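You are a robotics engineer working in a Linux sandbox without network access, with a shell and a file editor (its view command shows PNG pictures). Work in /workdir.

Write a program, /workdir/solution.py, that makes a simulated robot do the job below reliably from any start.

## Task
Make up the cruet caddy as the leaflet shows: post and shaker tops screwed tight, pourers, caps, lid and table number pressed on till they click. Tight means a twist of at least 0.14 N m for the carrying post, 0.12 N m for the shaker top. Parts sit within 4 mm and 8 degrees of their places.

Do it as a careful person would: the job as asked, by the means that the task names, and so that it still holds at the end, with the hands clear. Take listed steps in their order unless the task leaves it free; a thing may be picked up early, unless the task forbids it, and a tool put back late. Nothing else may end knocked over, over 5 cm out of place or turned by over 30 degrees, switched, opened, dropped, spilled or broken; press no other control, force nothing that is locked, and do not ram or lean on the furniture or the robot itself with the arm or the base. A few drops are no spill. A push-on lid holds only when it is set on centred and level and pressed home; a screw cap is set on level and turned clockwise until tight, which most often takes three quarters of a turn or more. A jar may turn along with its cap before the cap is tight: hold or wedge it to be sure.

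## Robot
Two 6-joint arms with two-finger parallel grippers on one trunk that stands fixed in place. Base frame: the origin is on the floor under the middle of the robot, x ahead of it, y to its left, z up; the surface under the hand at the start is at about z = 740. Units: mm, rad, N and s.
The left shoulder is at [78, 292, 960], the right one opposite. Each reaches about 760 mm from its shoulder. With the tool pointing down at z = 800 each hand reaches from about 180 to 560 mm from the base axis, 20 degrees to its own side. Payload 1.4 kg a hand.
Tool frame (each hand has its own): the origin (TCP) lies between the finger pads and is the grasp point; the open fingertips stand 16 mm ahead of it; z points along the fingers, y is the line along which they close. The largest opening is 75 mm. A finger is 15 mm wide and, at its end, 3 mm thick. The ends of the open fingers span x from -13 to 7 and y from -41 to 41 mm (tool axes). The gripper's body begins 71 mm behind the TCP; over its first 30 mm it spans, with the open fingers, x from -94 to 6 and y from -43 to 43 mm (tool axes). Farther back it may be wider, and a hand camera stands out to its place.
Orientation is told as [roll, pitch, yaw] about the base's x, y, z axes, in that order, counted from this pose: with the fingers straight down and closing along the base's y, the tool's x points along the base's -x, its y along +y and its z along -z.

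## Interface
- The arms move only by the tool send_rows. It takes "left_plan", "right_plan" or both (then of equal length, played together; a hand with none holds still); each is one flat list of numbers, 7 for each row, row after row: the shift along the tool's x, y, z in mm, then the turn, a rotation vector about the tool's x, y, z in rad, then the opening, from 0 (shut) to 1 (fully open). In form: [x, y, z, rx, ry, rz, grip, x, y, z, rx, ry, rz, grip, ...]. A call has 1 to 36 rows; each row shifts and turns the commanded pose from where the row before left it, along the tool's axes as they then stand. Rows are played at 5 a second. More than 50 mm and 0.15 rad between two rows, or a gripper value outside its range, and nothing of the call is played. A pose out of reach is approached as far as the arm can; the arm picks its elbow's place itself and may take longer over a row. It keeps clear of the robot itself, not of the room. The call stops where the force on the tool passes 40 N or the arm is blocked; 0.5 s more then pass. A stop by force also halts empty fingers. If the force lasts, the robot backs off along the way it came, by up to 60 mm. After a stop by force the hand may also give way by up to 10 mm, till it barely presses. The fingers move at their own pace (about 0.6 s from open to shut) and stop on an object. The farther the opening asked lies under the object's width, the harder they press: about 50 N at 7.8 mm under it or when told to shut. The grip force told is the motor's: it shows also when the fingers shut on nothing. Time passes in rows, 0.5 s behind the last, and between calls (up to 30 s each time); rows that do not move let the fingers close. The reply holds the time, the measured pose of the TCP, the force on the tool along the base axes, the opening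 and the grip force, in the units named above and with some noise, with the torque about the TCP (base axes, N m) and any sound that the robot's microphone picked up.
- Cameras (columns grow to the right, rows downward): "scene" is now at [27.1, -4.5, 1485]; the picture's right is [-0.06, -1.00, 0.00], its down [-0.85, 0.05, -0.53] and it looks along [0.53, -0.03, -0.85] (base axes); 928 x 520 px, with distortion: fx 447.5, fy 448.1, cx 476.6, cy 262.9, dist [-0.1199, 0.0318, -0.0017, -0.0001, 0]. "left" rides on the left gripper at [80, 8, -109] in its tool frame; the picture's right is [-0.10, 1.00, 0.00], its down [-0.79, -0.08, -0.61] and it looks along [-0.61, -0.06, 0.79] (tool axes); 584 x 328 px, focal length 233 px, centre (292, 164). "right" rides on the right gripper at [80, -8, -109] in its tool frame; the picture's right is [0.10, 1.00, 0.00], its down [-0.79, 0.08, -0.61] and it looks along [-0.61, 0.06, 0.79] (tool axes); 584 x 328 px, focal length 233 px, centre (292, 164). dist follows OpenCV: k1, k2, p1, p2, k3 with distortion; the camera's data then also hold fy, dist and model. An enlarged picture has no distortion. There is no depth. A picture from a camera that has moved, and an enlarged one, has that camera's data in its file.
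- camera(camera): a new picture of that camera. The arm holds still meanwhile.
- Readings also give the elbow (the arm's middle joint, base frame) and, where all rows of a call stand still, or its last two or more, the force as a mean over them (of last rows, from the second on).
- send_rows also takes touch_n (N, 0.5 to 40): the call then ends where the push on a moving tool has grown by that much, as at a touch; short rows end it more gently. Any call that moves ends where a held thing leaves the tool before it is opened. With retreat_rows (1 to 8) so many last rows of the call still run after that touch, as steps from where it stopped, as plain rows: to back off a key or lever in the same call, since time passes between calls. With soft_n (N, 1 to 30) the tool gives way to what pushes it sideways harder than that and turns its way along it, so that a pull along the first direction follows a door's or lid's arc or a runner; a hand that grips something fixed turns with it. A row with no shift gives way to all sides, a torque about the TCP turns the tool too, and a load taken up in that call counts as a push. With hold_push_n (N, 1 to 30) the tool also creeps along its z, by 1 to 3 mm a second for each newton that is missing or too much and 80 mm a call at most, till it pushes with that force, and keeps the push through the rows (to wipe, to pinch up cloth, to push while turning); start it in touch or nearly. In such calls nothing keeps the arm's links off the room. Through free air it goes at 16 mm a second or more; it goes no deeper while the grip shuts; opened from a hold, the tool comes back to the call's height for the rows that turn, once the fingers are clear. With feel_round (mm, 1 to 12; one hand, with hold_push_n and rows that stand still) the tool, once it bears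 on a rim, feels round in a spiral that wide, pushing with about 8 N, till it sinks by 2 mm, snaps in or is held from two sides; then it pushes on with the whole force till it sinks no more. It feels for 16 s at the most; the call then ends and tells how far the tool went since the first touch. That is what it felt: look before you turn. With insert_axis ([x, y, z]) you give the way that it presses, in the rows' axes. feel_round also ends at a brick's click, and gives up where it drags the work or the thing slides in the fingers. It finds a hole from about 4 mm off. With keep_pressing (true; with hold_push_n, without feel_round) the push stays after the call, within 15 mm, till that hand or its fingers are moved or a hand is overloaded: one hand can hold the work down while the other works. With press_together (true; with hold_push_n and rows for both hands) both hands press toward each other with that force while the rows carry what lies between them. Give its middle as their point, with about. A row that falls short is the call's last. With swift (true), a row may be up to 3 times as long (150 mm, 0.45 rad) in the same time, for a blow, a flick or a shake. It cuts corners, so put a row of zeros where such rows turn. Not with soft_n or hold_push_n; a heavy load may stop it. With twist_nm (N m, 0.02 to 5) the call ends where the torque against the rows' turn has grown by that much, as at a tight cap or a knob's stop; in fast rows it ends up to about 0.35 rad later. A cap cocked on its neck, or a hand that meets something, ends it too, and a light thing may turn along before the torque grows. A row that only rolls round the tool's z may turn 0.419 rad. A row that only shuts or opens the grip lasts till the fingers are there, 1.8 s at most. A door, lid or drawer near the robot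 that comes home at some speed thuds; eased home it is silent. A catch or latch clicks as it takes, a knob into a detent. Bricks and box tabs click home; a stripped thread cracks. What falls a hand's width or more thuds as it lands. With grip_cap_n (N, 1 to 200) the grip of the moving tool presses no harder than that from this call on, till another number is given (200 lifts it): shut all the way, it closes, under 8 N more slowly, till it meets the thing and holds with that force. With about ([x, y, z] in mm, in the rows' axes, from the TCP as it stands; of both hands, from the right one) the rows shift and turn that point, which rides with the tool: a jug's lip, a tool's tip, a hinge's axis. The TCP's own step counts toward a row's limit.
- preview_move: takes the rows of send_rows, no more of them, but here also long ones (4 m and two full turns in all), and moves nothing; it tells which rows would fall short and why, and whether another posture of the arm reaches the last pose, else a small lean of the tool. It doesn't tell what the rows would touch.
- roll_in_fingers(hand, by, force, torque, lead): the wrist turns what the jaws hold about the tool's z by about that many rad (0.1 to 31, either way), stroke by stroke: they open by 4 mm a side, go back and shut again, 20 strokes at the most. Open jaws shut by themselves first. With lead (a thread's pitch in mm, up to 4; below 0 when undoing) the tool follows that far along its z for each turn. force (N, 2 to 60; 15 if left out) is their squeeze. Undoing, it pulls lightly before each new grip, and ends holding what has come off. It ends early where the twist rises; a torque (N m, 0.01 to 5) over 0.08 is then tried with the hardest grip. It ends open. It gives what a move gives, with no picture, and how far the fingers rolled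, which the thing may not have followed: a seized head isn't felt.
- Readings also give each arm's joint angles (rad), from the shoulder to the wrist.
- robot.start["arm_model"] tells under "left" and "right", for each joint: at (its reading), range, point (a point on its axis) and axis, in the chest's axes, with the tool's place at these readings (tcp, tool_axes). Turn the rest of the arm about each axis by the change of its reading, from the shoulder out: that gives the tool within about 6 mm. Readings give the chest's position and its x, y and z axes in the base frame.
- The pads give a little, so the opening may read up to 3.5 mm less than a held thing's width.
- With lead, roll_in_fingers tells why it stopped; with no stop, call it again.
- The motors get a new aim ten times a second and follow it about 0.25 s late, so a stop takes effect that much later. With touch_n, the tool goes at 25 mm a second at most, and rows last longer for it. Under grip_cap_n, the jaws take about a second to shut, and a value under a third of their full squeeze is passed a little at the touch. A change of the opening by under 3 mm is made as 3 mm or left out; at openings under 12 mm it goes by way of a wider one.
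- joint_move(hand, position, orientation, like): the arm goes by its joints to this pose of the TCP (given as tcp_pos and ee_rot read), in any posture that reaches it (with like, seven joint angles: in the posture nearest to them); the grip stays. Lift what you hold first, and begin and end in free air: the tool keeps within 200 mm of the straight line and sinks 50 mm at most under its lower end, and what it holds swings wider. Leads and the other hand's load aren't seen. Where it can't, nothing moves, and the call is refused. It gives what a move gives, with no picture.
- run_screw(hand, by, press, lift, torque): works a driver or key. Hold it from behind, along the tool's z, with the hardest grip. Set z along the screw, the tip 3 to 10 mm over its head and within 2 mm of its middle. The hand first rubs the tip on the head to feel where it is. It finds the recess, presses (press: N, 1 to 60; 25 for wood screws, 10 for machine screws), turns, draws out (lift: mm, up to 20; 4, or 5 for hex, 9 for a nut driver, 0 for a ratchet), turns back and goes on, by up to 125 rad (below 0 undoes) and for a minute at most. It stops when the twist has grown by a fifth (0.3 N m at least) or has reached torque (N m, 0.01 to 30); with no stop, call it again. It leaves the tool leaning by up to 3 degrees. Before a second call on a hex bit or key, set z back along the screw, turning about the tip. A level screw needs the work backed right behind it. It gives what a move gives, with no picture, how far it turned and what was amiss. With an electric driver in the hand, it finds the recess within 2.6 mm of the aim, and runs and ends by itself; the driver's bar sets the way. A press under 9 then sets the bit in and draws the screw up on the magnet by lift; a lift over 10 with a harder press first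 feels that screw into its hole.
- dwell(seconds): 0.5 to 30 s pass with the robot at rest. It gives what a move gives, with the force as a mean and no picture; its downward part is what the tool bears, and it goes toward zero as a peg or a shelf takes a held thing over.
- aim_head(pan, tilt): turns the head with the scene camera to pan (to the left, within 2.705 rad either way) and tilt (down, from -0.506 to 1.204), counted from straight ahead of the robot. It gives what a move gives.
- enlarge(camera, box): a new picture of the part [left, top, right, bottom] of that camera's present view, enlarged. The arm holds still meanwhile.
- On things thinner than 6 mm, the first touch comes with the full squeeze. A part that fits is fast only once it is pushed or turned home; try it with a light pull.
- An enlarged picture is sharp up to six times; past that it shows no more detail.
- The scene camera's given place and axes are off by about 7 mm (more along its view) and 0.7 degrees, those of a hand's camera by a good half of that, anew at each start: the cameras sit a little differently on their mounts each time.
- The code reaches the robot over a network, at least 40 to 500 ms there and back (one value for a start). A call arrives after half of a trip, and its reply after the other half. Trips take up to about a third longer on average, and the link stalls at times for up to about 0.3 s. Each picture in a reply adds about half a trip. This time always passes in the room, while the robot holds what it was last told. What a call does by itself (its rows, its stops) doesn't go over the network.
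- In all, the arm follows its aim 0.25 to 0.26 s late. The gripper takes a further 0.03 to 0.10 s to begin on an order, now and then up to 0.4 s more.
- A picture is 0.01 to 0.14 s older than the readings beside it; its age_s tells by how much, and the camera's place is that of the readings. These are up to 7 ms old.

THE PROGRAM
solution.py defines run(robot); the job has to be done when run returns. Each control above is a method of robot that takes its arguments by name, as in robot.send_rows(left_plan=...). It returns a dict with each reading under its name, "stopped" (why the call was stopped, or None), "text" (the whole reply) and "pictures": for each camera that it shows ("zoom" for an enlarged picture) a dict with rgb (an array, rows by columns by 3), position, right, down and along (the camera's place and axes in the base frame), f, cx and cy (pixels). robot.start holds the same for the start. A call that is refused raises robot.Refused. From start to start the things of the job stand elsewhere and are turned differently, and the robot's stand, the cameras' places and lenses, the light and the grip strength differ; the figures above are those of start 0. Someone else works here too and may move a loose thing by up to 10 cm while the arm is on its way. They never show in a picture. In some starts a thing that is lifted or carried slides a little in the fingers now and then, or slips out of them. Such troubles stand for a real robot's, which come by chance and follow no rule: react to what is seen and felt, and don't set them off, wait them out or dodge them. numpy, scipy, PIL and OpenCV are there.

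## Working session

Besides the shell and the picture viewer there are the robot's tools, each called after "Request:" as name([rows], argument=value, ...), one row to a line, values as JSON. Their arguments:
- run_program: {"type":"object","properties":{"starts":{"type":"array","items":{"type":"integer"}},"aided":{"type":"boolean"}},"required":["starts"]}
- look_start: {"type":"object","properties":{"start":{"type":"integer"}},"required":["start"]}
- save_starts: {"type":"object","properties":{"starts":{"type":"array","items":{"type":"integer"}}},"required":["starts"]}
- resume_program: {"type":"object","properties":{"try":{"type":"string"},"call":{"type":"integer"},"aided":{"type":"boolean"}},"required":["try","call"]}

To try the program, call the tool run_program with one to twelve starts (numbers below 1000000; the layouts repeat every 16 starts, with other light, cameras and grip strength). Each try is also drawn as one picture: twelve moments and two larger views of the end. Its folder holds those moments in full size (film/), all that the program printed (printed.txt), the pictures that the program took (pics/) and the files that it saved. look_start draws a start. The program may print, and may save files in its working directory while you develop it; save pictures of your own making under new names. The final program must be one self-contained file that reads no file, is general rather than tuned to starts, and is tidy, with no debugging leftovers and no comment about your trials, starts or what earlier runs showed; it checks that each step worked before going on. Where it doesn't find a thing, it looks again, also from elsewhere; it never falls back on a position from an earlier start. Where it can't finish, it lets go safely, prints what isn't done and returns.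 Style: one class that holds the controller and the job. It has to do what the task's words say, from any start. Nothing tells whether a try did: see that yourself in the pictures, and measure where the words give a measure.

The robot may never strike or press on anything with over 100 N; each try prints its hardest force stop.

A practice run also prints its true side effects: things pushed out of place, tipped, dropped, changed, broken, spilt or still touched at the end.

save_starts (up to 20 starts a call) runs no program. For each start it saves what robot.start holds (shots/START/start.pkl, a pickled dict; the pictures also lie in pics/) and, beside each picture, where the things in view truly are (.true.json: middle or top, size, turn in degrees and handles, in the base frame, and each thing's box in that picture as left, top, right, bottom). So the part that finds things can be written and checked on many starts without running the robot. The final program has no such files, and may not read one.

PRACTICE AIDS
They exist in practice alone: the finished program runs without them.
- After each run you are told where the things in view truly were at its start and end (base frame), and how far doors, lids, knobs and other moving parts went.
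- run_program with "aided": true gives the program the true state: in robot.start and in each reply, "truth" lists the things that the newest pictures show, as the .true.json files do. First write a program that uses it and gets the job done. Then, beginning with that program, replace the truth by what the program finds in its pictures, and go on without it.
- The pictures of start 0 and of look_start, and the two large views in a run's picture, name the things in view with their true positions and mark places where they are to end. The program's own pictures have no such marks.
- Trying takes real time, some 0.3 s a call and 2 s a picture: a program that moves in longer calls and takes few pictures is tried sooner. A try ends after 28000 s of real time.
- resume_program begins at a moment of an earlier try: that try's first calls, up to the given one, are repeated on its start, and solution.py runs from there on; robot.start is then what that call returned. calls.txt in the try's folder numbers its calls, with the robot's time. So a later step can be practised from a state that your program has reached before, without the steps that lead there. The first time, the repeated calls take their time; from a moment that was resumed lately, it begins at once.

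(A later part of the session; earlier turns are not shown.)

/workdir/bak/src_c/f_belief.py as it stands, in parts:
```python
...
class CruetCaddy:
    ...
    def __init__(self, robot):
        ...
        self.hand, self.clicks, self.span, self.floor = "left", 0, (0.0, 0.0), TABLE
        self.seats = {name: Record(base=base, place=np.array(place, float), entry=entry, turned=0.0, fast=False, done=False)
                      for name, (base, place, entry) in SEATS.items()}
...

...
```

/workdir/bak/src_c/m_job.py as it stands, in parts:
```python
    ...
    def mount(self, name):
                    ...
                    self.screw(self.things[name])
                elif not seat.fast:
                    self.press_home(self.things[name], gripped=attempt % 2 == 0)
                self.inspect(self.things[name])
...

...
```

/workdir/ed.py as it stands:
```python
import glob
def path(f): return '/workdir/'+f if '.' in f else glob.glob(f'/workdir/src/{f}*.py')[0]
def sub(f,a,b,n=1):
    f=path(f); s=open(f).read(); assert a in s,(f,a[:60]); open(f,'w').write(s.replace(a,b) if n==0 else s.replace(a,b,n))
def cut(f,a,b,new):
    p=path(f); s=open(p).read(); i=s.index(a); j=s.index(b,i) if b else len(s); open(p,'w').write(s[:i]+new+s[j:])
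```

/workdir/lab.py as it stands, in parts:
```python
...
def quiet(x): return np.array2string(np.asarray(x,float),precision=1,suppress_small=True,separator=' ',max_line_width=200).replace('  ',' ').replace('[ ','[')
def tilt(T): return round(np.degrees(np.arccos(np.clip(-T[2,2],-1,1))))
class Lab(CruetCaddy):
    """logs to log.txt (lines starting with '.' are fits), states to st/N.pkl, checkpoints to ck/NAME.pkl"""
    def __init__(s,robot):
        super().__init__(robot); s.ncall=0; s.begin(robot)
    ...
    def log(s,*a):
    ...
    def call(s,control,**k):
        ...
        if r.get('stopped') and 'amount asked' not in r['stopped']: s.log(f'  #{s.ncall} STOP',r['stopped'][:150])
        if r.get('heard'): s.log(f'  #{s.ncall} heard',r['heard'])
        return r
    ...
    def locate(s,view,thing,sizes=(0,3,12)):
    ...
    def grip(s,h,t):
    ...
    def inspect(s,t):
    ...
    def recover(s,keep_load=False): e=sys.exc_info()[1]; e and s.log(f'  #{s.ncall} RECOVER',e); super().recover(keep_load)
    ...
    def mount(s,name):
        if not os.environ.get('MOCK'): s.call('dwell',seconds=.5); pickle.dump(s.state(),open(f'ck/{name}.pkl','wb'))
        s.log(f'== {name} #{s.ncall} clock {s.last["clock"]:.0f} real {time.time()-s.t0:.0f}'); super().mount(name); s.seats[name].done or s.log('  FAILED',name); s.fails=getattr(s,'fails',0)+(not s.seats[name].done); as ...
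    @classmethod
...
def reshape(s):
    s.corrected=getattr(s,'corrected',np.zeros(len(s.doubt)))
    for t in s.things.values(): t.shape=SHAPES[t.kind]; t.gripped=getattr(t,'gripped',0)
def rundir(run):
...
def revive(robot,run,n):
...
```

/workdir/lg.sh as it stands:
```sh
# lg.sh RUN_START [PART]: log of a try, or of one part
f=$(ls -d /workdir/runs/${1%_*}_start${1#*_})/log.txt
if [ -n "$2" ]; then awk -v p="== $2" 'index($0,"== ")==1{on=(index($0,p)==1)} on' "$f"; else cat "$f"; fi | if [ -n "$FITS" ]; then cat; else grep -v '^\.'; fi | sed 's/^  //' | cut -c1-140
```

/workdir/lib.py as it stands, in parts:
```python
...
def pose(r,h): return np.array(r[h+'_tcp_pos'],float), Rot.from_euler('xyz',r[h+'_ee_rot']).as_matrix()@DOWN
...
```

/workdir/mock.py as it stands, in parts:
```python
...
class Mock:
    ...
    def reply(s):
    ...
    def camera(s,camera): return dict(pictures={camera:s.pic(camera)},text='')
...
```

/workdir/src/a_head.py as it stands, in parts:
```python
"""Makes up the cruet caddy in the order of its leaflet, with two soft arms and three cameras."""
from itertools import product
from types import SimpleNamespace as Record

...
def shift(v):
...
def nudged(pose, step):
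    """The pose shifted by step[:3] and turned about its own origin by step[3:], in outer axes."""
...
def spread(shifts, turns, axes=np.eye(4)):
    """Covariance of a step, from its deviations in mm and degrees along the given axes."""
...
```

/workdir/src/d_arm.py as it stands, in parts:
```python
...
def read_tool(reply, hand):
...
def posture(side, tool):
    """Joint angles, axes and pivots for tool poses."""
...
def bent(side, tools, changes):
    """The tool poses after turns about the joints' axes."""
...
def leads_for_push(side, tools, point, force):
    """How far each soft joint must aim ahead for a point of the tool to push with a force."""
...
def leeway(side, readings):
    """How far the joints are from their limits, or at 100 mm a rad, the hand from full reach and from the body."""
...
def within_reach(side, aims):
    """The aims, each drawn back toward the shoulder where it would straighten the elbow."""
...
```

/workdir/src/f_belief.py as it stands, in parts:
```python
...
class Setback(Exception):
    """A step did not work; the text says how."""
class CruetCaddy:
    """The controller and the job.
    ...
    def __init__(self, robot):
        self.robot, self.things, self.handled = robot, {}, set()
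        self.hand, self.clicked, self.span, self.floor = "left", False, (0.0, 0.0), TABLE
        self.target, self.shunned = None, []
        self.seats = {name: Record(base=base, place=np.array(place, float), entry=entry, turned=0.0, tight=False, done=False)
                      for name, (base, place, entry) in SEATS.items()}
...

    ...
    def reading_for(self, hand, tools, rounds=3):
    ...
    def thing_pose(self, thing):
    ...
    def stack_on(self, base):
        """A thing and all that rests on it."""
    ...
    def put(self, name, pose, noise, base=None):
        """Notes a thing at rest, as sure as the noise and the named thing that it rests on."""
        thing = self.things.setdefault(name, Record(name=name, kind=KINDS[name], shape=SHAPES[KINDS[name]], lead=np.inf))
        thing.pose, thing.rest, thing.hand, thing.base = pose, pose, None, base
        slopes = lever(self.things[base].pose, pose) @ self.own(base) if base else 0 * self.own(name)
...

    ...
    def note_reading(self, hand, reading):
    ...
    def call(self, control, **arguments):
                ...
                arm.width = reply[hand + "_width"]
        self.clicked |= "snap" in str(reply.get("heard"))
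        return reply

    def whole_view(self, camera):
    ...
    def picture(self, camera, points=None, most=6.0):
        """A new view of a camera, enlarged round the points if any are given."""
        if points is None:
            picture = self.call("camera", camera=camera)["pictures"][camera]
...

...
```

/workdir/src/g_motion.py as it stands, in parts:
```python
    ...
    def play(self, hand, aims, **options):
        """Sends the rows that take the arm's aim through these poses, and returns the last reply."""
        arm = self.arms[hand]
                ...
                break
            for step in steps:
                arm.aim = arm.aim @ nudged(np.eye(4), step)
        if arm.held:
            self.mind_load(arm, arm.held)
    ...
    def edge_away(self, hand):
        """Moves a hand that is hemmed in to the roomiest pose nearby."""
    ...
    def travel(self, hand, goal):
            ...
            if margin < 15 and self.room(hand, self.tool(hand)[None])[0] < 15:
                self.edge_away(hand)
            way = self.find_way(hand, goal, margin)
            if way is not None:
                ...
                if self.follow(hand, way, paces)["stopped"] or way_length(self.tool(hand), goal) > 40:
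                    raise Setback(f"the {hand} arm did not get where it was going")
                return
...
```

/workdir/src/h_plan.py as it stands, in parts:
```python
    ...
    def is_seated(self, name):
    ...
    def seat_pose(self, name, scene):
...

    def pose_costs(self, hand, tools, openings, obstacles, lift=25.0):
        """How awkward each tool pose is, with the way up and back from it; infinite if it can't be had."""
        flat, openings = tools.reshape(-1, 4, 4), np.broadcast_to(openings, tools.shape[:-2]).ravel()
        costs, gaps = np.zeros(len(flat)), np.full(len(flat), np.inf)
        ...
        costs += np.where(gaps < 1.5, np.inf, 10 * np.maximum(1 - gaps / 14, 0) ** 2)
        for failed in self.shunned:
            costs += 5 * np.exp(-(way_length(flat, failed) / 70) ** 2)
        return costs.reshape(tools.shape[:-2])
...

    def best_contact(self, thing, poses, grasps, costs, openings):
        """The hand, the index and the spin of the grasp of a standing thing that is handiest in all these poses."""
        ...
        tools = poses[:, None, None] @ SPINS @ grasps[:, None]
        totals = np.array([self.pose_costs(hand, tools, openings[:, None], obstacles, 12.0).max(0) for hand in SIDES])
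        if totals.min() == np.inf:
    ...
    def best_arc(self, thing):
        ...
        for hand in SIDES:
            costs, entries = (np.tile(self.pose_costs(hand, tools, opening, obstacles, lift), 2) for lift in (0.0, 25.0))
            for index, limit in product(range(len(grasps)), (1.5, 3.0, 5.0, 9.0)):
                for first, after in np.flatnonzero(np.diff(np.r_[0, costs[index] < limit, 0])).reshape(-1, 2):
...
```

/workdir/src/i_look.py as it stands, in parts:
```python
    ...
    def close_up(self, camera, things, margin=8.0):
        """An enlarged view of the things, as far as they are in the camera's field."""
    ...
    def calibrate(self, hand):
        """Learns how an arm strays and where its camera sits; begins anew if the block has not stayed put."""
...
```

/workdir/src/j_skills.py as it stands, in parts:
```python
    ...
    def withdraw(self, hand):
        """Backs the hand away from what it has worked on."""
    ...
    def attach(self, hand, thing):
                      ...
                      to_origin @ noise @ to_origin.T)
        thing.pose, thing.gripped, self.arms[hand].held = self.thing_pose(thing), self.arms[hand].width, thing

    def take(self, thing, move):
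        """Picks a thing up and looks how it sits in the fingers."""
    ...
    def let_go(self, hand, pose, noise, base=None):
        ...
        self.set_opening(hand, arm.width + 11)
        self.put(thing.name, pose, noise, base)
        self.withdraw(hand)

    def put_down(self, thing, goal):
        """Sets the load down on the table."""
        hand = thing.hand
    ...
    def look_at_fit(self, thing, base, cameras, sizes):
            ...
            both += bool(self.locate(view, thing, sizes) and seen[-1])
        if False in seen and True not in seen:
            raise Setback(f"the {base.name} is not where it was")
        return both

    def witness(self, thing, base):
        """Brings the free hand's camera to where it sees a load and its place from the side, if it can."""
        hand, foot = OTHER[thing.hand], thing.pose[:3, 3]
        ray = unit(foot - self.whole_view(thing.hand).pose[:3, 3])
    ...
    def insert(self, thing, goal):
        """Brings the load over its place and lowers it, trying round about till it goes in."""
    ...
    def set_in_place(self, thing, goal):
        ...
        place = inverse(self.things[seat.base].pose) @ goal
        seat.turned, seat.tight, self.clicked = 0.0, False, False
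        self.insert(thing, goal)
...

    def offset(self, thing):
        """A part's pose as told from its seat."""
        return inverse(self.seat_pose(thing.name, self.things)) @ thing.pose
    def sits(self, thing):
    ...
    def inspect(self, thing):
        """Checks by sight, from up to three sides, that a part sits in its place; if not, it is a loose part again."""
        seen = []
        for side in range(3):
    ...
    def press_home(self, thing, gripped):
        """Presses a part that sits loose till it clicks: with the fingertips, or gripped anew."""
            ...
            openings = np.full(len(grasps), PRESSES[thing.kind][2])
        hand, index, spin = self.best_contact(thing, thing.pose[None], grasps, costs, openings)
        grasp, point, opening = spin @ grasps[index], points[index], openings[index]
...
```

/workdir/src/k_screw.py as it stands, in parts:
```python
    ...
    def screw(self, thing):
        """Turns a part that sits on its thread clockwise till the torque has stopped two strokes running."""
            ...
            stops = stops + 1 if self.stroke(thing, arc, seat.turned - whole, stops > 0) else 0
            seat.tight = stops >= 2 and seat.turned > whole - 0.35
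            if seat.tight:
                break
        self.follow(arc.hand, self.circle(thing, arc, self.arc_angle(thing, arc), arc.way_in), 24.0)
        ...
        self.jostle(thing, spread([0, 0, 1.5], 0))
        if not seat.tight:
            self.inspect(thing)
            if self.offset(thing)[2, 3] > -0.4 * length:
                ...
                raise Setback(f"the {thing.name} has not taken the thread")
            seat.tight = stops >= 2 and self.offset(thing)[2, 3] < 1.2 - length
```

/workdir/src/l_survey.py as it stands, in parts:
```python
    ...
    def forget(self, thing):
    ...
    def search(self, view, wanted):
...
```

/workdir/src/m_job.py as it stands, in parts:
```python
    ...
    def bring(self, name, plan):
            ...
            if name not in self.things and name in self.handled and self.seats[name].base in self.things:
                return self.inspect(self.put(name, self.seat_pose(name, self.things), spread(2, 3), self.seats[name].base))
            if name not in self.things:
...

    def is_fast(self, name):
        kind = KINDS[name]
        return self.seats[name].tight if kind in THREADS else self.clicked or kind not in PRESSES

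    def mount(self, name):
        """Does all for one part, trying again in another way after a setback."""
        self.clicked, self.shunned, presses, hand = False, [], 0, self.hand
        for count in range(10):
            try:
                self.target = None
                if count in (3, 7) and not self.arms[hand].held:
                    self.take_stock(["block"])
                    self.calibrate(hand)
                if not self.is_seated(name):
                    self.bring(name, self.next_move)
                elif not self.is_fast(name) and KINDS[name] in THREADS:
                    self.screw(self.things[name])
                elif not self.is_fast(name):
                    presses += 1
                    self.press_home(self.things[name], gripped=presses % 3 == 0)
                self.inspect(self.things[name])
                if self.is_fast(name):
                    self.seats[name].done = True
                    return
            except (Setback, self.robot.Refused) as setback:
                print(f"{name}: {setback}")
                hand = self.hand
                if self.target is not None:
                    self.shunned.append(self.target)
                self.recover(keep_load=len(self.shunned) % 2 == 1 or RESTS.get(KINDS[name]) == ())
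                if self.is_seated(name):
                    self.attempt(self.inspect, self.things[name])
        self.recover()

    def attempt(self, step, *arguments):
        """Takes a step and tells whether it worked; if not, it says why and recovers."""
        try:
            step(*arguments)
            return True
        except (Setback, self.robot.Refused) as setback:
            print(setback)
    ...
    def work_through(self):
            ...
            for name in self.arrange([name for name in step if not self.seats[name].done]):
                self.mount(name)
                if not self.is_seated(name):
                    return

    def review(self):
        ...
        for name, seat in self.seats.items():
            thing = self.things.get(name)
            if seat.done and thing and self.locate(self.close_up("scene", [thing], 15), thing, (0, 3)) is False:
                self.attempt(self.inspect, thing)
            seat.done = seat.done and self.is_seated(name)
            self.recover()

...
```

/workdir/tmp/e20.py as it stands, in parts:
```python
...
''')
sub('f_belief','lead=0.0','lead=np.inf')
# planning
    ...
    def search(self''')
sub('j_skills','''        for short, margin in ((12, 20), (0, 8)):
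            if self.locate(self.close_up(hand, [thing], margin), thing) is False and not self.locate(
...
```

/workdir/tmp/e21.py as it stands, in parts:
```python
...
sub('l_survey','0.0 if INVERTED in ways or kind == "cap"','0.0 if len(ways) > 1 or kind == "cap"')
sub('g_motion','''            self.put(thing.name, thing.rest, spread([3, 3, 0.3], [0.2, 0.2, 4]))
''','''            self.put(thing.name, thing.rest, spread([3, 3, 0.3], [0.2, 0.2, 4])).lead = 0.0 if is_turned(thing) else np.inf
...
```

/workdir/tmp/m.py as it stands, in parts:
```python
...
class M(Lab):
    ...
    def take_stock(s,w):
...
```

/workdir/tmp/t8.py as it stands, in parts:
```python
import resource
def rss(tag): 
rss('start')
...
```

```bash
cd /workdir; cat > solution.py <<'EOT'
import sys; sys.path.insert(0,'/workdir')
from lab import *
def run(robot):
    s=revive(robot,'052_80',1332); h='right'; a=s.arms[h]; s.note_reading(h,read_tool(robot.start,h)); a.aim=nudged(a.reading,np.array([1,.5,-.5,0,0,0]))
    def burst(tag,n=6):
        P=[robot.camera(camera=h)['pictures'][h] for i in range(n)]; G=[cv2.cvtColor(p['rgb'].astype(np.uint8),cv2.COLOR_RGB2GRAY)[10:150,150:430].astype(np.float32) for p in P]; W=cv2.createHanningWindow(G[0].shape[::-1],cv2.CV_32F)
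        print(tag,round(posture(-1,a.reading).stretch),quiet(posture(-1,a.reading).angles*57.3),'px',quiet([np.hypot(*cv2.phaseCorrelate(g.copy(),G[-1].copy(),W)[0]) for g in G[:-1]]),'read',quiet([np.linalg.norm(np.array(p['position'])-P[-1]['position']) for p in P[:-1]]))
    burst('now',10)
    for k,d in enumerate([(-8,-6,6),(4,3,-2),(-4,-3,2),(4,3,-2),(-4,-3,2),(4,3,-2),(-4,-3,2),(-15,-10,10),(4,3,-2),(-4,-3,2),(4,3,-2),(-25,-20,10),(4,3,-2),(-4,-3,2),(4,3,-2),(-25,-20,10),(4,3,-2),(-4,-3,2)]):
        s.play(h,[nudged(a.aim,np.r_[d,0,0,0])]); burst(str(d))
EOT
```

```text
(no output)
```

Request:
resume_program(try="052_start80", call=1335, aided=true)

```text
start 80: the program ran to its end; ended at 1882 s after 136 calls; force stops 0; side effects: none; picture: runs/058_start80/film.png
truly, at the start (base frame, mm): cruet caddy block middle [440.0, 117.0, 761.0], turned -3.0 degrees; ceramic oil cruet middle [513.0, 350.0, 796.0], turned -136.0 degrees; ceramic vinegar cruet middle [651.0, 146.0, 796.0], turned 83.0 degrees; salt shaker middle [507.0, 520.0, 771.0], turned -100.0 degrees; pepper shaker middle [668.0, 269.0, 771.0], turned -124.0 degrees; toothpick pot middle [326.0, 256.0, 774.0], turned 72.0 degrees; napkin pack middle [679.0, 76.0, 782.0], turned -168.0 degrees; tapas menu middle [675.0, -120.0, 806.0], turned -117.0 degrees; carrying post middle [557.0, -383.0, 818.0], turned -91.0 degrees; table number middle [333.0, -435.0, 752.0], turned 167.0 degrees; steel pourer middle [480.0, -51.0, 751.0], turned -61.0 degrees; pourer cap middle [489.0, -239.0, 747.0], turned 79.0 degrees; steel pourer middle [662.0, -255.0, 751.0], turned 69.0 degrees; pourer cap middle [344.0, -281.0, 747.0], turned 25.0 degrees; shaker top middle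 [517.0, 242.0, 749.0], turned -98.0 degrees; shaker top middle [339.0, 440.0, 749.0], turned 41.0 degrees
truly, at the end (base frame, mm): cruet caddy block middle [440.0, 116.0, 761.0], turned -2.0 degrees; ceramic oil cruet middle [365.0, 126.0, 808.0], turned 166.0 degrees; ceramic vinegar cruet middle [516.0, 122.0, 808.0], turned 25.0 degrees; salt shaker middle [363.0, 65.0, 783.0], turned -138.0 degrees; pepper shaker middle [512.0, 60.0, 783.0], turned 108.0 degrees; toothpick pot middle [439.0, 62.0, 786.0], turned -12.0 degrees; napkin pack middle [386.0, 180.0, 794.0], turned 177.0 degrees; tapas menu middle [500.0, 170.0, 814.0], turned 178.0 degrees; carrying post middle [440.0, 124.0, 844.0], turned -31.0 degrees; table number middle [440.0, 124.0, 919.0], turned -73.0 degrees; steel pourer middle [516.0, 122.0, 878.0], turned -134.0 degrees; pourer cap middle [365.0, 126.0, 901.0], turned -152.0 degrees; steel pourer middle [365.0, 126.0, 878.0], turned -108.0 degrees; pourer cap middle [516.0, 122.0, 901.0], turned -118.0 degrees; shaker top middle [512.0, 60.0, 817.0], turned 164.0 degrees; shaker top middle [339.0, 440.0, 749.0], turned 41.0 degrees
now 504 [-31.  67.  39.1 54.5 121.7 55.7] px [0.5 0.5 0.4 0.3 0.3 0.2 0.2 0.1 0.1] read [0.2 0.2 0.1 0.1 0.1 0.1 0.1 0.1 0.1]
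(-8, -6, 6) 495 [-30.9 62.6 46.5 51.5 121.7 56. ] px [13.5 1.4 0.2 0.1 0.1] read [1.8 0.1 0.1 0. 0. ]
(4, 3, -2) 500 [-30.9 64.3 42.3 53.7 121.7 55.9] px [2.4 0.2 0.1 0.1 0. ] read [0.5 0.1 0. 0. 0. ]
(-4, -3, 2) 496 [-30.8 62.8 45.8 52.5 121.8 56. ] px [0. 0. 0. 0. 0.] read [0.2 0. 0. 0. 0. ]
(4, 3, -2) 501 [-30.9 64.7 41.7 54.1 121.8 56. ] px [0.1 0.1 0. 0. 0. ] read [0.1 0.1 0.1 0.1 0.1]
(-4, -3, 2) 496 [-30.8 62.9 45.7 52.6 121.8 56. ] px [0.3 0.2 0.2 0.1 0.1] read [0.1 0.1 0. 0. 0. ]
(4, 3, -2) 500 [-30.9 64.2 42.7 53.4 121.7 56. ] px [0.2 0.2 0.1 0.1 0. ] read [0.1 0.1 0.1 0.1 0.1]
(-4, -3, 2) 495 [-30.8 62.5 46.4 52.2 121.8 56.1] px [0.2 0.1 0.1 0.1 0. ] read [0.1 0. 0. 0. 0. ]
(-15, -10, 10) 481 [-30.6 56.1 56.4 48.8 121.8 56.1] px [1.7 0.3 0.2 0.1 0.1] read [0.2 0.1 0.1 0. 0. ]
(4, 3, -2) 485 [-30.7 57.2 53.8 49.4 121.8 56.1] px [0.1 0.1 0.1 0. 0. ] read [0.1 0.1 0.1 0.1 0. ]
(-4, -3, 2) 481 [-30.7 56.2 56.1 48.8 121.8 56.1] px [0. 0. 0. 0. 0.] read [0. 0. 0. 0. 0.]
(4, 3, -2) 486 [-30.8 57.4 53.5 49.6 121.9 56.2] px [0. 0. 0. 0. 0.] read [0.1 0. 0. 0. 0. ]
(-25, -20, 10) 457 [-30.2 48.3 69.2 44.2 122.  56.6] px [3.7 0.3 0.2 0.1 0. ] read [0.3 0.1 0.1 0.1 0.1]
(4, 3, -2) 462 [-30.3 49.3 66.8 44.7 122.  56.6] px [0.2 0. 0. 0. 0. ] read [0.1 0.1 0.1 0.1 0. ]
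(-4, -3, 2) 459 [-30.2 48.4 68.4 44.6 122.  56.6] px [0.5 0. 0. 0. 0. ] read [0.2 0. 0. 0. 0. ]
(4, 3, -2) 461 [-30.3 49.1 67.1 44.6 122.  56.6] px [0. 0. 0. 0. 0.] read [0.1 0.1 0.1 0.1 0.1]
(-25, -20, 10) 436 [-29.8 41.4 78.7 41.4 122.  57. ] px [0. 0. 0. 0. 0.] read [0. 0. 0. 0. 0.]
(4, 3, -2) 438 [-29.7 42.  77.7 41.5 122.2 57. ] px [1.4 1.4 1.5 0. 0. ] read [1.1 0.9 0.1 0. 0. ]
(-4, -3, 2) 435 [-29.6 41.4 78.9 41.4 122.2 57.2] px [0. 0. 0. 0. 0.] read [0.1 0.1 0.1 0. 0. ]
```

```bash
cd /workdir
FITS=1 ./lg.sh 052_87 'top 2' | grep -v '^\. .*\(hidden\|block\|stand\)' | cut -c1-125 | head -48
```

```text
== top 2 #1371 clock 1896 real 2382
. #1377 s top 2: n155 sup 0.67 sur 0 size 1 d[-3.2 -0.3 3.4 -0.  0.2 -0.1]
#1377 move top 2 cost 5.0 left place  from[674.4 52.3] tilt 48 z13
. #1380 l top 2: n191 sup 0.68 sur 2 size 0 d[-0.6 -0.1 1.7 0.1 0.3 4.4]
. #1382 l top 2: n345 sup 0.77 sur 4 size 0 d[-1.1 0.3 1.2 0.1 -0.2 0.4]
#1385 grip w34.2
. #1387 l top 2: n278 sup 0.78 sur 2 size 0 d[2.1 -0.7 0.5 -0.2 -0.9 0. ]
#1387 move top 2 cost 1.4 left place  
#1388 LET FALL top 2 from [646.2 41.1 789.7] axis [0. -0. 1.]
#1390 RECOVER the top 2 slipped out of the fingers
#1397 s NOT SEEN top 2 n155 sup 0.07 sur 0
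. #1406 s top 2: n65 sup 0.81 sur 3 size - d[0.4 0.1 -9.  0. -0.1 -0. ]
#1406 s detected top 2 [612.1 78.8 749.1] axis [0. 0. -1.] true-est[3.9 -2.8 -0.1] tilt 180
#1406 scan scene: found ['top 2'] missing []
#1406 move top 2 cost 13.4 left table [323.4 161. ]L from[612.1 78.8] tilt 54 z5
#1409 scan left: found [] missing ['top 2']
. #1410 l top 2: n197 sup 0.77 sur 2 size 0 d[2.1 -1.2 -0.4 0.5 0.1 0.4]
. #1410 l lead top 2 0.00->2.90 
. #1412 l top 2: n398 sup 0.74 sur 2 size 0 d[1.  0.3 -0.4 0.  0.3 0. ]
. #1412 l lead top 2 2.90->9.38 
#1414 grip w33.8
. #1416 l top 2: n233 sup 0.82 sur 3 size 0 d[1.9 -0.9 1.1 0.1 0.3 0. ]
#1416 move top 2 cost 8.3 left table [323.4 161. ]L 
. #1419 l top 2: n232 sup 0.88 sur 1 size 1 d[-0.2 -0. -1.8 -0.3 0.1 0. ]
#1428 lowered left 8.5 F[-2.5, -2.4, 10.7]  tilt 37
#1437 s NOT SEEN top 2 n157 sup 0.22 sur 1
#1446 scan scene: found [] missing ['top 2']
. #1448 l menu: n67 sup 0.88 sur 3 size 3 d[-1.5 -0.4 1.8 -0.1 -4.5 -0.5]
. #1448 l napkins: n135 sup 0.69 sur 2 size 0 d[0.6 1.4 -0.9 -0.  0.1 0.3]
. #1448 l oil: n83 sup 0.80 sur 2 size 0 d[0.1 -1.5 -0.7 -0.1 -0.1 0. ]
. #1448 l vinegar: n40 sup 0.88 sur 0 size 0 d[-0.2 -0.1 0.1 -0. -0. -0. ]
#1449 scan left: found [] missing ['top 2']
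. #1451 l napkins: n54 sup 0.79 sur 5 size 0 d[0.7 0.9 0.2 -0.  0.1 -0.2]
. #1451 l oil: n77 sup 0.84 sur 0 size 0 d[0.  0.  0.1 0. -0. -0. ]
#1452 scan left: found [] missing ['top 2']
. #1455 r menu: n95 sup 0.95 sur 1 size 0 d[-0.4 -0.2 0. -0.4 0.3 0.4]
. #1455 r oil: n38 sup 0.82 sur 0 size 0 d[0.  0.1 0.1 0.  0.1 -0. ]
. #1455 r vinegar: n85 sup 0.77 sur 1 size 0 d[0.1 -0.4 0.7 -0.1 0.  0. ]
#1456 scan right: found [] missing ['top 2']
. #1459 l napkins: n57 sup 0.71 sur 1 size 0 d[-0.  0.3 -0.1 -0. -0. -0.1]
. #1459 l oil: n62 sup 0.80 sur 0 size 0 d[-0.2 0.  0.1 -0.  0.  0. ]
. #1459 l vinegar: n37 sup 0.88 sur 0 size 0 d[0.1 -0.1 -0.1 0.  0.  0. ]
#1460 scan left: found [] missing ['top 2']
. #1462 l napkins: n53 sup 0.76 sur 1 size 0 d[0.  0. -0.7 0. -0.  0. ]
. #1462 l oil: n66 sup 0.80 sur 0 size 0 d[-0.2 0.1 0.2 0.  0. -0. ]
#1463 scan left: found [] missing ['top 2']
#1466 scan left: found [] missing ['top 2']
. #1468 l menu: n40 sup 0.89 sur 0 size 0 d[-0.6 0.2 -0.8 0.1 -0.  0.1]
```

```bash
cd /workdir; ./lg.sh 052_87 'top 2' | grep -v 'scan .*found \[\]' | cut -c1-125 | sed -n '12,62p'
```

```text
#1416 move top 2 cost 8.3 left table [323.4 161. ]L 
#1428 lowered left 8.5 F[-2.5, -2.4, 10.7]  tilt 37
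#1437 s NOT SEEN top 2 n157 sup 0.22 sur 1
#1499 l NOT SEEN stand n74 sup 0.24 sur 2
#1499 l NOT SEEN vinegar n39 sup 0.33 sur 0
#1530 s MOVED top 2 [-4.6  0.3 -0.5 -10.2 -29.3  0.4]
#1538 inspected top 2 off[-1.2 -0.6 -5.3] 33deg true-est[13. -155.9  0.3] tilt 0
#1538 RECOVER the top 2 does not sit in its place
#1546 move top 2 cost 2.2 right place  from[404.7 -109.1] tilt 34 z13
#1551 r NOT SEEN top 2 n212 sup 0.48 sur 3
#1553 RECOVER the top 2 is not where it was
#1573 looked round right 5
#1618 l detected top 2 [337.1 191. 749.2] axis [0. -0. -1.] true-est[-1.1 -5. -0.2] tilt 180
#1618 scan left: found ['top 2'] missing []
#1618 move top 2 cost 13.3 right table [348.  55.9]L from[337.1 191. ] tilt 54 z5
#1627 grip w34.6
#1629 move top 2 cost 7.9 right table [348.  55.9]L 
#1640 lowered left 10.2 F[-4.6, -2.2, 8.1]  tilt 36
#1650 s NOT SEEN top 2 n152 sup 0.23 sur 1
#1659 s detected top 2 [374.7 30.9 749.2] axis [-0. 0. -1.] true-est[0.3 -4.9 -0.2] tilt 180
#1659 scan scene: found ['top 2'] missing []
#1659 move top 2 cost 13.3 right table [348.  55.9]L from[374.7 30.9] tilt 54 z5
#1667 grip w33.1
#1669 move top 2 cost 7.9 right table [348.  55.9]L 
#1681 lowered left 8.8 F[-1.5, 0.6, 7.2]  tilt 37
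#1692 s NOT SEEN top 2 n158 sup 0.26 sur 1
#1701 s detected top 2 [375.4 34.6 749.2] axis [-0. 0. -1.] true-est[0.6 -5.6 -0.2] tilt 180
#1701 scan scene: found ['top 2'] missing []
#1701 move top 2 cost 13.3 right table [348.  55.9]L from[375.4 34.6] tilt 54 z5
#1704 r detected top 2 [398.4 62. 749.2] axis [0. 0. 1.] true-est[-22.4 -33.  -0.2] tilt 180
#1704 scan right: found ['top 2'] missing []
#1712 s MOVED top 2 [-20.7 -22.3  0.  0.  0.  10.6]
#1712 move top 2 cost 1.3 right place  from[372.1 34.8] tilt 0 z14
#1722 grip w34.2
#1724 move top 2 cost 1.2 right place  
#1735 witness at 384 angle 95
#1754 lowered left 7.0 F[1.1, 1.8, 10.3] off[0.6 -0.6 3.8] 1deg tilt 1
#1756 pressed 6: peak 10.5 went[-0.1 -0.1 1.4]
#1774 lowered left 14.5 F[0.7, 1.1, 14.8] off[1.1 -1.2 9.1] 1deg tilt 5
#1776 pressed 6: peak 10.1 went[0.9 -1.  2.1]
#1793 lowered left 15.0 F[-0.4, 0.8, 15.1] off[-0.1 0.1 9.5] 2deg tilt 5
#1795 pressed 6: peak 10.6 went[0.9 -0.9 2.1]
#1812 lowered left 14.7 F[0.2, 0.9, 14.1] off[1.4 -1.2 9.6] 0deg tilt 2
#1814 pressed 6: peak 11.0 went[0.9 -0.2 2. ]
#1816 RECOVER the top 2 does not go in
#1825 lowered left 20.8 F[0.2, -1.9, 16.9]  tilt 2
#1834 move top 2 cost 1.7 right place  from[251.1 -281.9] tilt 15 z13
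#1845 grip w33.1
#1847 move top 2 cost 1.7 right place  
#1857 witness at 478 angle 83
#1873 lowered left 0.5 F[-0.7, 0.5, 5.3] off[1.1 -0.5 -1.5] 1deg tilt 13
```

```bash
cd /workdir; cp -r src bak/src_h; cat > tmp/e60.py <<'EOT'
from ed import *
sub('a_head','"""\nfrom itertools','"""\nimport re\nfrom itertools')
# belief
sub('f_belief','''        self.hand, self.clicked, self.span, self.floor = "left", False, (0.0, 0.0), TABLE
        self.target, self.shunned = None, []
''','''        self.hand, self.task, self.span, self.floor = "left", "post", (0.0, 0.0), TABLE
        self.target, self.shunned, self.swaying = None, [], False
''')
sub('f_belief','turned=0.0, tight=False, done=False','turned=0.0, fast=False, done=False')
sub('f_belief','''        self.clicked |= "snap" in str(reply.get("heard"))
        return reply
''','''        if KINDS[self.task] in PRESSES and "snap" in str(reply.get("heard")):
            self.seats[self.task].fast = True
        self.swaying = control == "send_rows"
        return reply

    @property
    def clicked(self):
        return self.seats[self.task].fast
''')
sub('f_belief','''        """A new view of a camera, enlarged round the points if any are given."""
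''','''        """A new view of a camera with the arms at rest, enlarged round the points if any are given."""
        if self.swaying:
            self.call("dwell", seconds=0.5)
''')
sub('f_belief','''        thing = self.things.setdefault(name, Record(name=name, kind=KINDS[name], shape=SHAPES[KINDS[name]], lead=np.inf))
''','''        kind = KINDS[name]
        thing = self.things.setdefault(name, Record(name=name, kind=kind, shape=SHAPES[kind], lead=np.inf, riders=[]))
''')
# motion
sub('g_motion','''            for step in steps:
                arm.aim = arm.aim @ nudged(np.eye(4), step)
''','''            short = re.search(r"row (\\d+):.*short by ([\\d.]+) mm and ([\\d.]+) rad", reply["text"])
            if short:
                reply["stopped"], steps = "out of reach", steps[:int(short[1])]
                missed = np.hypot(float(short[2]), 150 * float(short[3]))
                steps[-1] *= 1 - missed / max(np.linalg.norm(steps[-1] * ROW_WEIGHTS), missed, 0.1)
            for step in steps:
                arm.aim = arm.aim @ nudged(np.eye(4), step)
            if short:
                break
''')
sub('g_motion','''        """Sends the rows that take the arm's aim through these poses, and returns the last reply."""''',
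 '''        """Sends the rows that take the arm's aim through these poses; a row that falls short counts as a stop."""''')
sub('g_motion','''                    raise Setback(f"the {hand} arm did not get''','''                    self.edge_away(hand)
                    raise Setback(f"the {hand} arm did not get''')
# plan
sub('h_plan','''    def pose_costs(self, hand, tools, openings, obstacles, lift=25.0):
        """How awkward each tool pose is, with the way up and back from it; infinite if it can't be had."""
''','''    def pose_costs(self, hand, tools, openings, obstacles, lift=25.0, push=0.0):
        """How awkward each tool pose is, with the way up and back from it and a push down; infinite if it can't be had."""
''')
sub('h_plan','''        for failed in self.shunned:
''','''        if push:
            readings = self.reading_for(hand, flat, 1)
            aims = bent(SIDES[hand], readings, leads_for_push(SIDES[hand], readings, PINCH, -push * Z))
            costs += 80 * np.maximum(0.02 - leeway(SIDES[hand], within_reach(SIDES[hand], aims)), 0)
        for failed in self.shunned:
''')
sub('h_plan','def best_contact(self, thing, poses, grasps, costs, openings):','def best_contact(self, thing, poses, grasps, costs, openings, push=0.0):')
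sub('h_plan','obstacles, 12.0).max(0) for hand in SIDES])','obstacles, 12.0, push).max(0) for hand in SIDES])')
sub('h_plan','''            costs, entries = (np.tile(self.pose_costs(hand, tools, opening, obstacles, lift), 2) for lift in (0.0, 25.0))
''','''            costs = np.tile(self.pose_costs(hand, tools, opening, obstacles, 0.0, 16.0), 2)
            entries = np.tile(self.pose_costs(hand, tools, opening, obstacles), 2)
''')
# skills
sub('j_skills','''        thing.pose, thing.gripped, self.arms[hand].held = self.thing_pose(thing), self.arms[hand].width, thing
''','''        thing.pose, thing.gripped, self.arms[hand].held = self.thing_pose(thing), self.arms[hand].width, thing
        thing.riders += [self.things.pop(rider.name).name for rider in self.stack_on(thing)[1:]]
''')
sub('j_skills','''        self.put(thing.name, pose, noise, base)
        self.withdraw(hand)
''','''        self.put(thing.name, pose, noise, base)
        while thing.riders:
            self.put_on_seat(thing.riders.pop(0))
        self.withdraw(hand)
''')
sub('j_skills','seat.turned, seat.tight, self.clicked = 0.0, False, False','seat.turned, seat.fast = 0.0, False')
sub('j_skills','''    def offset(self, thing):
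''','''    def put_on_seat(self, name):
        """Notes a part in its place, as far down as it has been screwed."""
        seat, (pitch, length) = self.seats[name], THREADS.get(KINDS[name], (0, 0))
        sunk = np.clip(seat.turned * pitch / (2 * np.pi), 0, length)
        return self.put(name, self.seat_pose(name, self.things) @ shift(-sunk * Z), spread(1.5, 2), seat.base)

    def offset(self, thing):
''')
sub('j_skills','''        """Checks by sight, from up to three sides, that a part sits in its place; if not, it is a loose part again."""
''','''        """Checks by sight, from up to three sides, that a part sits in its place.

        If not, the part under it is checked first. The lowest that is amiss is a loose part again, unless it is fast.
        """
''')
sub('j_skills','''        if False in seen and True not in seen:
            self.forget(thing)
        elif not self.sits(thing):
            thing.base = None
        if not self.is_seated(thing.name):
            raise Setback(f"the {thing.name} does not sit in its place")
''','''        gone = False in seen and True not in seen
        if thing.base in SEATS and (gone or not self.sits(thing)):
            self.inspect(self.things[thing.base])
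        if gone:
            self.forget(thing)
        elif self.sits(thing):
            return
        elif self.seats[thing.name].fast:
            self.put_on_seat(thing.name)
        else:
            thing.base = None
        raise Setback(f"the {thing.name} does not sit in its place")
''')
sub('j_skills','self.best_contact(thing, thing.pose[None], grasps, costs, openings)','self.best_contact(thing, thing.pose[None], grasps, costs, openings, 25.0)')
sub('k_screw','''            seat.tight = stops >= 2 and seat.turned > whole - 0.35
            if seat.tight:
''','''            seat.fast = stops >= 2 and seat.turned > whole - 0.35
            if seat.fast:
''')
sub('k_screw','        if not seat.tight:\n','        if not seat.fast:\n')
sub('k_screw','            seat.tight = stops >= 2 and self.offset','            seat.fast = stops >= 2 and self.offset')
# job
sub('m_job','self.inspect(self.put(name, self.seat_pose(name, self.things), spread(2, 3), self.seats[name].base))','self.inspect(self.put_on_seat(name))')
cut('m_job','    def is_fast(self, name):','    def attempt(self','''    def is_fast(self, name):
        return self.seats[name].fast or KINDS[name] not in {**THREADS, **PRESSES}

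    def supports(self, name):
        """The parts under one, from the block up."""
        base = self.seats[name].base
        return [*self.supports(base), base] if base in SEATS else []

    def recheck(self, name):
        """Looks with the head whether a part is still in its place, and more closely if it seems not."""
        if self.is_seated(name):
            thing = self.things[name]
            if self.locate(self.close_up("scene", [thing], 15), thing, (0, 3)) is False or not self.sits(thing):
                self.attempt(self.inspect, thing)

    def advance(self, name, count):
        """Brings a part to its place, or screws or presses it if it is there, and looks at it."""
        self.task, self.target = name, None
        if not self.is_seated(name):
            self.bring(name, self.next_move)
        elif not self.is_fast(name) and KINDS[name] in THREADS:
            self.screw(self.things[name])
        elif not self.is_fast(name):
            self.press_home(self.things[name], gripped=count % 3 == 0)
        self.inspect(self.things[name])

    def mount(self, name):
        """Does all for one part, trying again in another way after a setback; a part under it may be mounted anew."""
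        self.shunned, hand = [], self.hand
        for count in range(10):
            for support in self.supports(name):
                if not self.is_seated(support):
                    self.recover()
                    if not self.mount(support):
                        return False
            try:
                if count in (3, 7) and not any(arm.held for arm in self.arms.values()):
                    self.take_stock(["block"])
                    self.calibrate(hand)
                self.advance(name, count)
                if self.is_fast(name):
                    self.seats[name].done = True
                    return True
            except (Setback, self.robot.Refused) as setback:
                print(f"{name}: {setback}")
                hand = self.hand
                if self.target is not None:
                    self.shunned.append(self.target)
                self.recover(keep_load=len(self.shunned) % 2 == 1 or RESTS.get(KINDS[name]) == ())
                for support in self.supports(name):
                    self.recheck(support)
                if self.is_seated(name) and all(map(self.is_seated, self.supports(name))):
                    self.attempt(self.inspect, self.things[name])
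        self.recover()
        return self.is_seated(name)

''')
sub('m_job','''                self.mount(name)
                if not self.is_seated(name):
                    return
''','''                if not self.mount(name):
                    return
''')
sub('m_job','''            thing = self.things.get(name)
            if seat.done and thing and self.locate(self.close_up("scene", [thing], 15), thing, (0, 3)) is False:
                self.attempt(self.inspect, thing)
            seat.done = seat.done and self.is_seated(name)
''','''            self.recheck(name)
            seat.done = seat.done and self.is_seated(name)
''')
EOT
python3 -c "import sys; sys.path.insert(0,'/workdir'); exec(open('tmp/e60.py').read())"; grep -n "tight\|clicked" src/*.py lab.py mock.py | cut -c1-150; grep -n "def reply\|stopped" mock.py | head -5; cat tmp/mm.sh
```

```text
src/f_belief.py:168:    def clicked(self):
src/g_motion.py:110:            if self.clicked:
src/j_skills.py:227:            if self.clicked or left < min(entry - 4, 4):
src/j_skills.py:254:            if self.clicked or is_turned(thing) and left < min(seat.entry - 4, 4):
src/j_skills.py:273:        if thing.kind in PRESSES and not self.clicked:
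9:    def reply(s):
10:        r=dict(stopped=None,text='',clock=s.t); s.n+=1
cd /workdir; sed -i "s#mock_start0'#mock_start0'#" tmp/m.py
run(){ for i in "$@"; do mkdir -p tmp/mk$i; sed "s#tmp/mock_start0#tmp/mk$i#g" tmp/m.py > tmp/mk$i/m.py; ./py tmp/mk$i/m.py $i 2>&1 | uniq | tail -3 | cut -c1-200 > tmp/mk$i/out; done; }
A=(); B=(); k=0; for i in "$@"; do if ((k%2)); then B+=($i); else A+=($i); fi; k=$((k+1)); done
run "${A[@]}" & run "${B[@]}"; wait
for i in "$@"; do cat tmp/mk$i/out | grep -v 'made up'; grep -h 'arc ' tmp/mk$i/log$i.txt | awk '{printf "%s %s/%s; ", $3,$4,$6}'; grep -c 'stop \[.*from' tmp/mk$i/log$i.txt; grep -h RECOVER tmp/mk$i/log$i.txt | grep -v None | cut -d' ' -f5- | uniq | head -3; done
```

```bash
cd /workdir; python3 - <<'EOT'
import re
s=open('lab.py').read()
s=s.replace("    for t in s.things.values(): t.shape=SHAPES[t.kind];","    s.task=getattr(s,'task','post'); s.swaying=False; s.__dict__.pop('clicked',0)\n    for x in s.seats.values(): x.fast=getattr(x,'fast',x.done)\n    for t in s.things.values(): t.riders=getattr(t,'riders',[]); t.shape=SHAPES[t.kind];")
s=s.replace("super().mount(name); s.seats[name].done or s.log('  FAILED',name); s.fails=getattr(s,'fails',0)+(not s.seats[name].done); assert s.fails<3","r=super().mount(name); s.seats[name].done or s.log('  FAILED',name); s.fails=getattr(s,'fails',0)+(not s.seats[name].done); assert s.fails<3; return r")
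s=s.replace("        if r.get('heard'):","        [s.log(f'  #{s.ncall} SHORT',v[:120]) for k,v in r.items() if 'out of reach' in k]\n        if r.get('heard'):")
open('lab.py','w').write(s)
EOT
cat > solution.py <<'EOT'
import sys; sys.path.insert(0,'/workdir')
from lab import *
class L(Lab):
    first=True
    def advance(s,name,count):
        if s.first:
            s.first=False; s.task=name; s.grip('right',s.things[name])
        super().advance(name,count)
def run(robot):
    s=revive(robot,'052_80',1332); s.__class__=L; h='right'; a=s.arms[h]; s.note_reading(h,read_tool(robot.start,h)); a.aim=nudged(a.reading,np.array([1,.5,1,0,0,0]))
    CruetCaddy.mount(s,'top 1'); s.recover(); s.review(); s.log([n for n,x in s.seats.items() if not x.done])
EOT
bash tmp/mm.sh 1 2>&1 | tail -5
```

```text
    s.clicked|=a[2]>10; a=(a[0],a[1],1); super().press(*a)
    ^^^^^^^^^
AttributeError: property 'clicked' of 'M' object has no setter
right 200deg/10; 0
```

```bash
cd /workdir; sed -i 's/s.clicked|=a\[2\]>10;/s.seats[s.task].fast|=a[2]>10;/' tmp/m.py; grep -n "tight" tmp/m.py; sed -i 's/\.tight/.fast/g' tmp/m.py; time bash tmp/mm.sh 1 2 2>&1 | tail -8
```

```text
1 1204 1197 81 []
right 200deg/10; right 160deg/48; right 150deg/40; 0
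2 1242 1257 95 []
left 200deg/10; left 170deg/40; left 170deg/40; 0
real	1m35.433s
user	2m54.988s
sys	0m1.018s
```

Request:
resume_program(try="052_start80", call=1335, aided=true)

```text
start 80: the program ran to its end; ended at 3669 s after 1098 calls; force stops 2, the hardest at 50 N; side effects: none; picture: runs/059_start80/film.png
truly, at the start (base frame, mm): cruet caddy block middle [440.0, 117.0, 761.0], turned -3.0 degrees; ceramic oil cruet middle [513.0, 350.0, 796.0], turned -136.0 degrees; ceramic vinegar cruet middle [651.0, 146.0, 796.0], turned 83.0 degrees; salt shaker middle [507.0, 520.0, 771.0], turned -100.0 degrees; pepper shaker middle [668.0, 269.0, 771.0], turned -124.0 degrees; toothpick pot middle [326.0, 256.0, 774.0], turned 72.0 degrees; napkin pack middle [679.0, 76.0, 782.0], turned -168.0 degrees; tapas menu middle [675.0, -120.0, 806.0], turned -117.0 degrees; carrying post middle [557.0, -383.0, 818.0], turned -91.0 degrees; table number middle [333.0, -435.0, 752.0], turned 167.0 degrees; steel pourer middle [480.0, -51.0, 751.0], turned -61.0 degrees; pourer cap middle [489.0, -239.0, 747.0], turned 79.0 degrees; steel pourer middle [662.0, -255.0, 751.0], turned 69.0 degrees; pourer cap middle [344.0, -281.0, 747.0], turned 25.0 degrees; shaker top middle [517.0, 242.0, 749.0], turned -98.0 degrees; shaker top middle [339.0, 440.0, 749.0], turned 41.0 degrees
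truly, at the end (base frame, mm): cruet caddy block middle [440.0, 119.0, 761.0], turned -2.0 degrees; ceramic oil cruet middle [366.0, 128.0, 808.0], turned 167.0 degrees; ceramic vinegar cruet middle [555.0, 101.0, 794.0], turned 34.0 degrees; salt shaker middle [364.0, 66.0, 783.0], turned -137.0 degrees; pepper shaker middle [512.0, 69.0, 789.0], turned 75.0 degrees; toothpick pot middle [439.0, 66.0, 786.0], turned -8.0 degrees; napkin pack middle [386.0, 182.0, 794.0], turned 178.0 degrees; tapas menu middle [500.0, 173.0, 814.0], turned 178.0 degrees; carrying post middle [440.0, 127.0, 844.0], turned -30.0 degrees; table number middle [440.0, 127.0, 919.0], turned -73.0 degrees; steel pourer middle [593.0, 43.0, 794.0], turned -146.0 degrees; pourer cap middle [366.0, 128.0, 901.0], turned -151.0 degrees; steel pourer middle [366.0, 128.0, 878.0], turned -107.0 degrees; pourer cap middle [606.0, 23.0, 794.0], turned -146.0 degrees; shaker top middle [510.0, 78.0, 815.0], turned -141.0 degrees; shaker top middle [339.0, 440.0, 749.0], turned 41.0 degrees
top 1: the fingers missed the top 1
the pepper does not sit in its place
the pepper does not sit in its place
top 1: the fingers missed the top 1
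the left arm did not get where it was going
the top 1 does not sit in its place
top 1: the fingers missed the top 1
top 1: the pepper does not sit in its place
the pepper does not sit in its place
the pepper does not sit in its place
top 1: the top 1 does not sit in its place
the pepper does not sit in its place
top 1: the top 1 is not where it was
the pepper does not sit in its place
top 1: the pepper does not sit in its place
the pepper does not sit in its place
the pepper does not sit in its place
top 1: the pepper does not sit in its place
the pepper does not sit in its place
the pepper does not sit in its place
top 1: the pepper does not sit in its place
the pepper does not sit in its place
the pepper does not sit in its place
the vinegar does not sit in its place
the pepper does not sit in its place
the pepper does not sit in its place
```

```bash
cd /workdir; rm -rf runs/05[3-9]*/pics; ./lg.sh 059_80 | cut -c1-130 | head -75
```

```text
#1334 RECOVER the fingers missed the top 1
#1339 s MOVED pepper [0.5 -0.7  0.5 -12.8 -0.3 -0.4]
#1352 inspected pepper off[0. 0. -0.] 0deg true-est[1.8 7.8 2.7] tilt 14
#1352 RECOVER the pepper does not sit in its place
#1370 r MOVED pepper [0.4 -0.  1.1 -12.1 -0.6 -0. ]
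#1381 inspected pepper off[0. 0. -0.] 0deg true-est[1.4 7.5 2.7] tilt 14
#1381 inspected top 1 off[-1.2 20.7 1.4] 24deg true-est[2.7 -7.9 0.1] tilt 14
#1381 RECOVER the pepper does not sit in its place
#1383 arc left 65deg tilt 10
#1392 STOP stopped in row 1 (left hand): the force on the tool passed its limit at 50 N (the readings are from after the stop); th
#1401 l NOT SEEN top 1 n117 sup 0.33 sur 1
#1408 STOP stopped in row 3 (left hand): the force on the tool passed its limit at 41 N (the readings are from after the stop); th
#1410 twist 0.2 f12 to 153  M1.03 F[1.1, -3.0, 27.1]
#1416 l NOT SEEN top 1 n104 sup 0.38 sur 4
#1421 RECOVER the fingers missed the top 1
#1431 s NOT SEEN top 1 n231 sup 0.30 sur 4
#1435 r NOT SEEN top 1 n187 sup 0.35 sur 9
#1440 r NOT SEEN top 1 n191 sup 0.23 sur 1
#1441 s NOT SEEN top 1 n97 sup 0.31 sur 4
#1444 inspected pepper off[0.6 0.8 1.3] 7deg true-est[2.3 2.9 0.6] tilt 8
#1444 inspected top 1 off[-3.2 26.2 -3.2] 31deg 
#1444 RECOVER the top 1 does not sit in its place
#1464 scan scene: found [] missing ['top 1']
#1468 scan left: found [] missing ['top 1']
#1473 scan right: found [] missing ['top 1']
#1478 scan left: found [] missing ['top 1']
#1482 scan left: found [] missing ['top 1']
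#1486 r NOT SEEN menu n39 sup 0.37 sur 1
#1486 r NOT SEEN vinegar n50 sup 0.35 sur 2
#1487 scan right: found [] missing ['top 1']
#1491 scan right: found [] missing ['top 1']
#1496 scan left: found [] missing ['top 1']
#1500 scan left: found [] missing ['top 1']
#1503 l NOT SEEN vinegar n91 sup 0.30 sur 2
#1504 scan left: found [] missing ['top 1']
#1507 l NOT SEEN vinegar n48 sup 0.41 sur 2
#1508 scan left: found [] missing ['top 1']
#1513 scan right: found [] missing ['top 1']
#1518 scan left: found [] missing ['top 1']
#1522 scan left: found [] missing ['top 1']
#1525 l NOT SEEN vinegar n43 sup 0.43 sur 0
#1526 scan left: found [] missing ['top 1']
#1530 scan left: found [] missing ['top 1']
#1534 scan left: found [] missing ['top 1']
#1537 l NOT SEEN vinegar n40 sup 0.39 sur 1
#1538 scan left: found [] missing ['top 1']
#1543 scan right: found [] missing ['top 1']
#1547 scan right: found [] missing ['top 1']
#1551 l NOT SEEN vinegar n35 sup 0.39 sur 5
#1552 scan left: found [] missing ['top 1']
#1555 l NOT SEEN vinegar n39 sup 0.43 sur 2
#1556 scan left: found [] missing ['top 1']
#1560 scan left: found [] missing ['top 1']
#1564 scan left: found [] missing ['top 1']
#1568 scan left: found [] missing ['top 1']
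#1571 inspected top 1 off[0.8 -0.2 -0.6] 1deg true-est[1.6 3.1 0.4] tilt 8
#1574 inspected top 1 off[0.8 -0.1 -0.6] 1deg true-est[1.6 3.1 0.4] tilt 8
#1600 looked round left 5
#1602 arc right 100deg tilt 48
#1621 RECOVER the fingers missed the top 1
#1628 inspected top 1 off[0.5 0.2 0.2] 1deg true-est[3.4 2.8 -1.4] tilt 0
#1628 arc right 85deg tilt 68
#1644 twist 0.2 f12 to 238  M0.18 F[-5.2, -3.8, 18.5]
#1657 twist 0.2 f12 to 295 TIGHT M-0.04 F[0.1, 0.1, 1.7]
#1669 twist 0.2 f12 to 358 TIGHT M-0.03 F[-1.0, -1.1, 1.6]
#1680 twist 0.2 f12 to 443  M0.11 F[-4.3, -4.7, 18.1]
#1692 twist 0.2 f12 to 498 TIGHT M-0.02 F[-2.6, -1.9, 2.8]
#1704 twist 0.2 f12 to 560 TIGHT M-0.03 F[-1.2, -1.1, 0.6]
#1715 twist 0.2 f12 to 646  M0.16 F[-4.0, -3.5, 15.7]
#1726 twist 0.2 f17 to 709 TIGHT M-0.04 F[-2.5, -1.5, 2.0]
#1738 twist 0.2 f17 to 793  M0.26 F[4.6, -8.4, 21.3]
#1752 twist 0.2 f17 to 828 TIGHT M-0.03 F[-3.7, -4.5, 4.3]
#1764 twist 0.2 f17 to 839 TIGHT M-0.06 F[-2.8, -9.2, 7.3]
#1771 r NOT SEEN top 1 n125 sup 0.64 sur 22
#1772 s MOVED top 1 [-0.5 15.3  0.4 -17.  -0.7  6.4]
```

```bash
cd /workdir; sed -i "s/for x in s.seats.values(): x.fast=getattr(x,'fast',x.done)/for n,x in s.seats.items(): x.fast=getattr(x,'fast',x.done and KINDS[n] in {**THREADS,**PRESSES})/" lab.py; cat > tmp/e61.py <<'EOT'
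from ed import *
sub('j_skills','''        else:
            thing.base = None
        raise Setback(f"the {thing.name} does not sit''','''        else:
            thing.base = None
            for rider in self.stack_on(thing)[1:]:
                self.put_on_seat(rider.name)
        raise Setback(f"the {thing.name} does not sit''')
EOT
python3 -c "import sys; sys.path.insert(0,'/workdir'); exec(open('tmp/e61.py').read())"
for f in runs/05[012]*/log.txt runs/049*/log.txt; do awk '/arc /{on=1} /inspected|RECOVER|==/{on=0} on&&/NOT SEEN (top|post)/{n++} on&&/twist/{t++} END{printf "%d/%d ",n,t}' $f; done; echo; sed -i 's/CruetCaddy.mount(s,.top 1.)/s.limit=700; &/' solution.py
```

```text
0/0 0/15 0/21 0/22 0/9 0/27 0/22 0/21 0/0 0/39 0/21 3/42 0/0 0/12 1/20 0/26 0/0 
```

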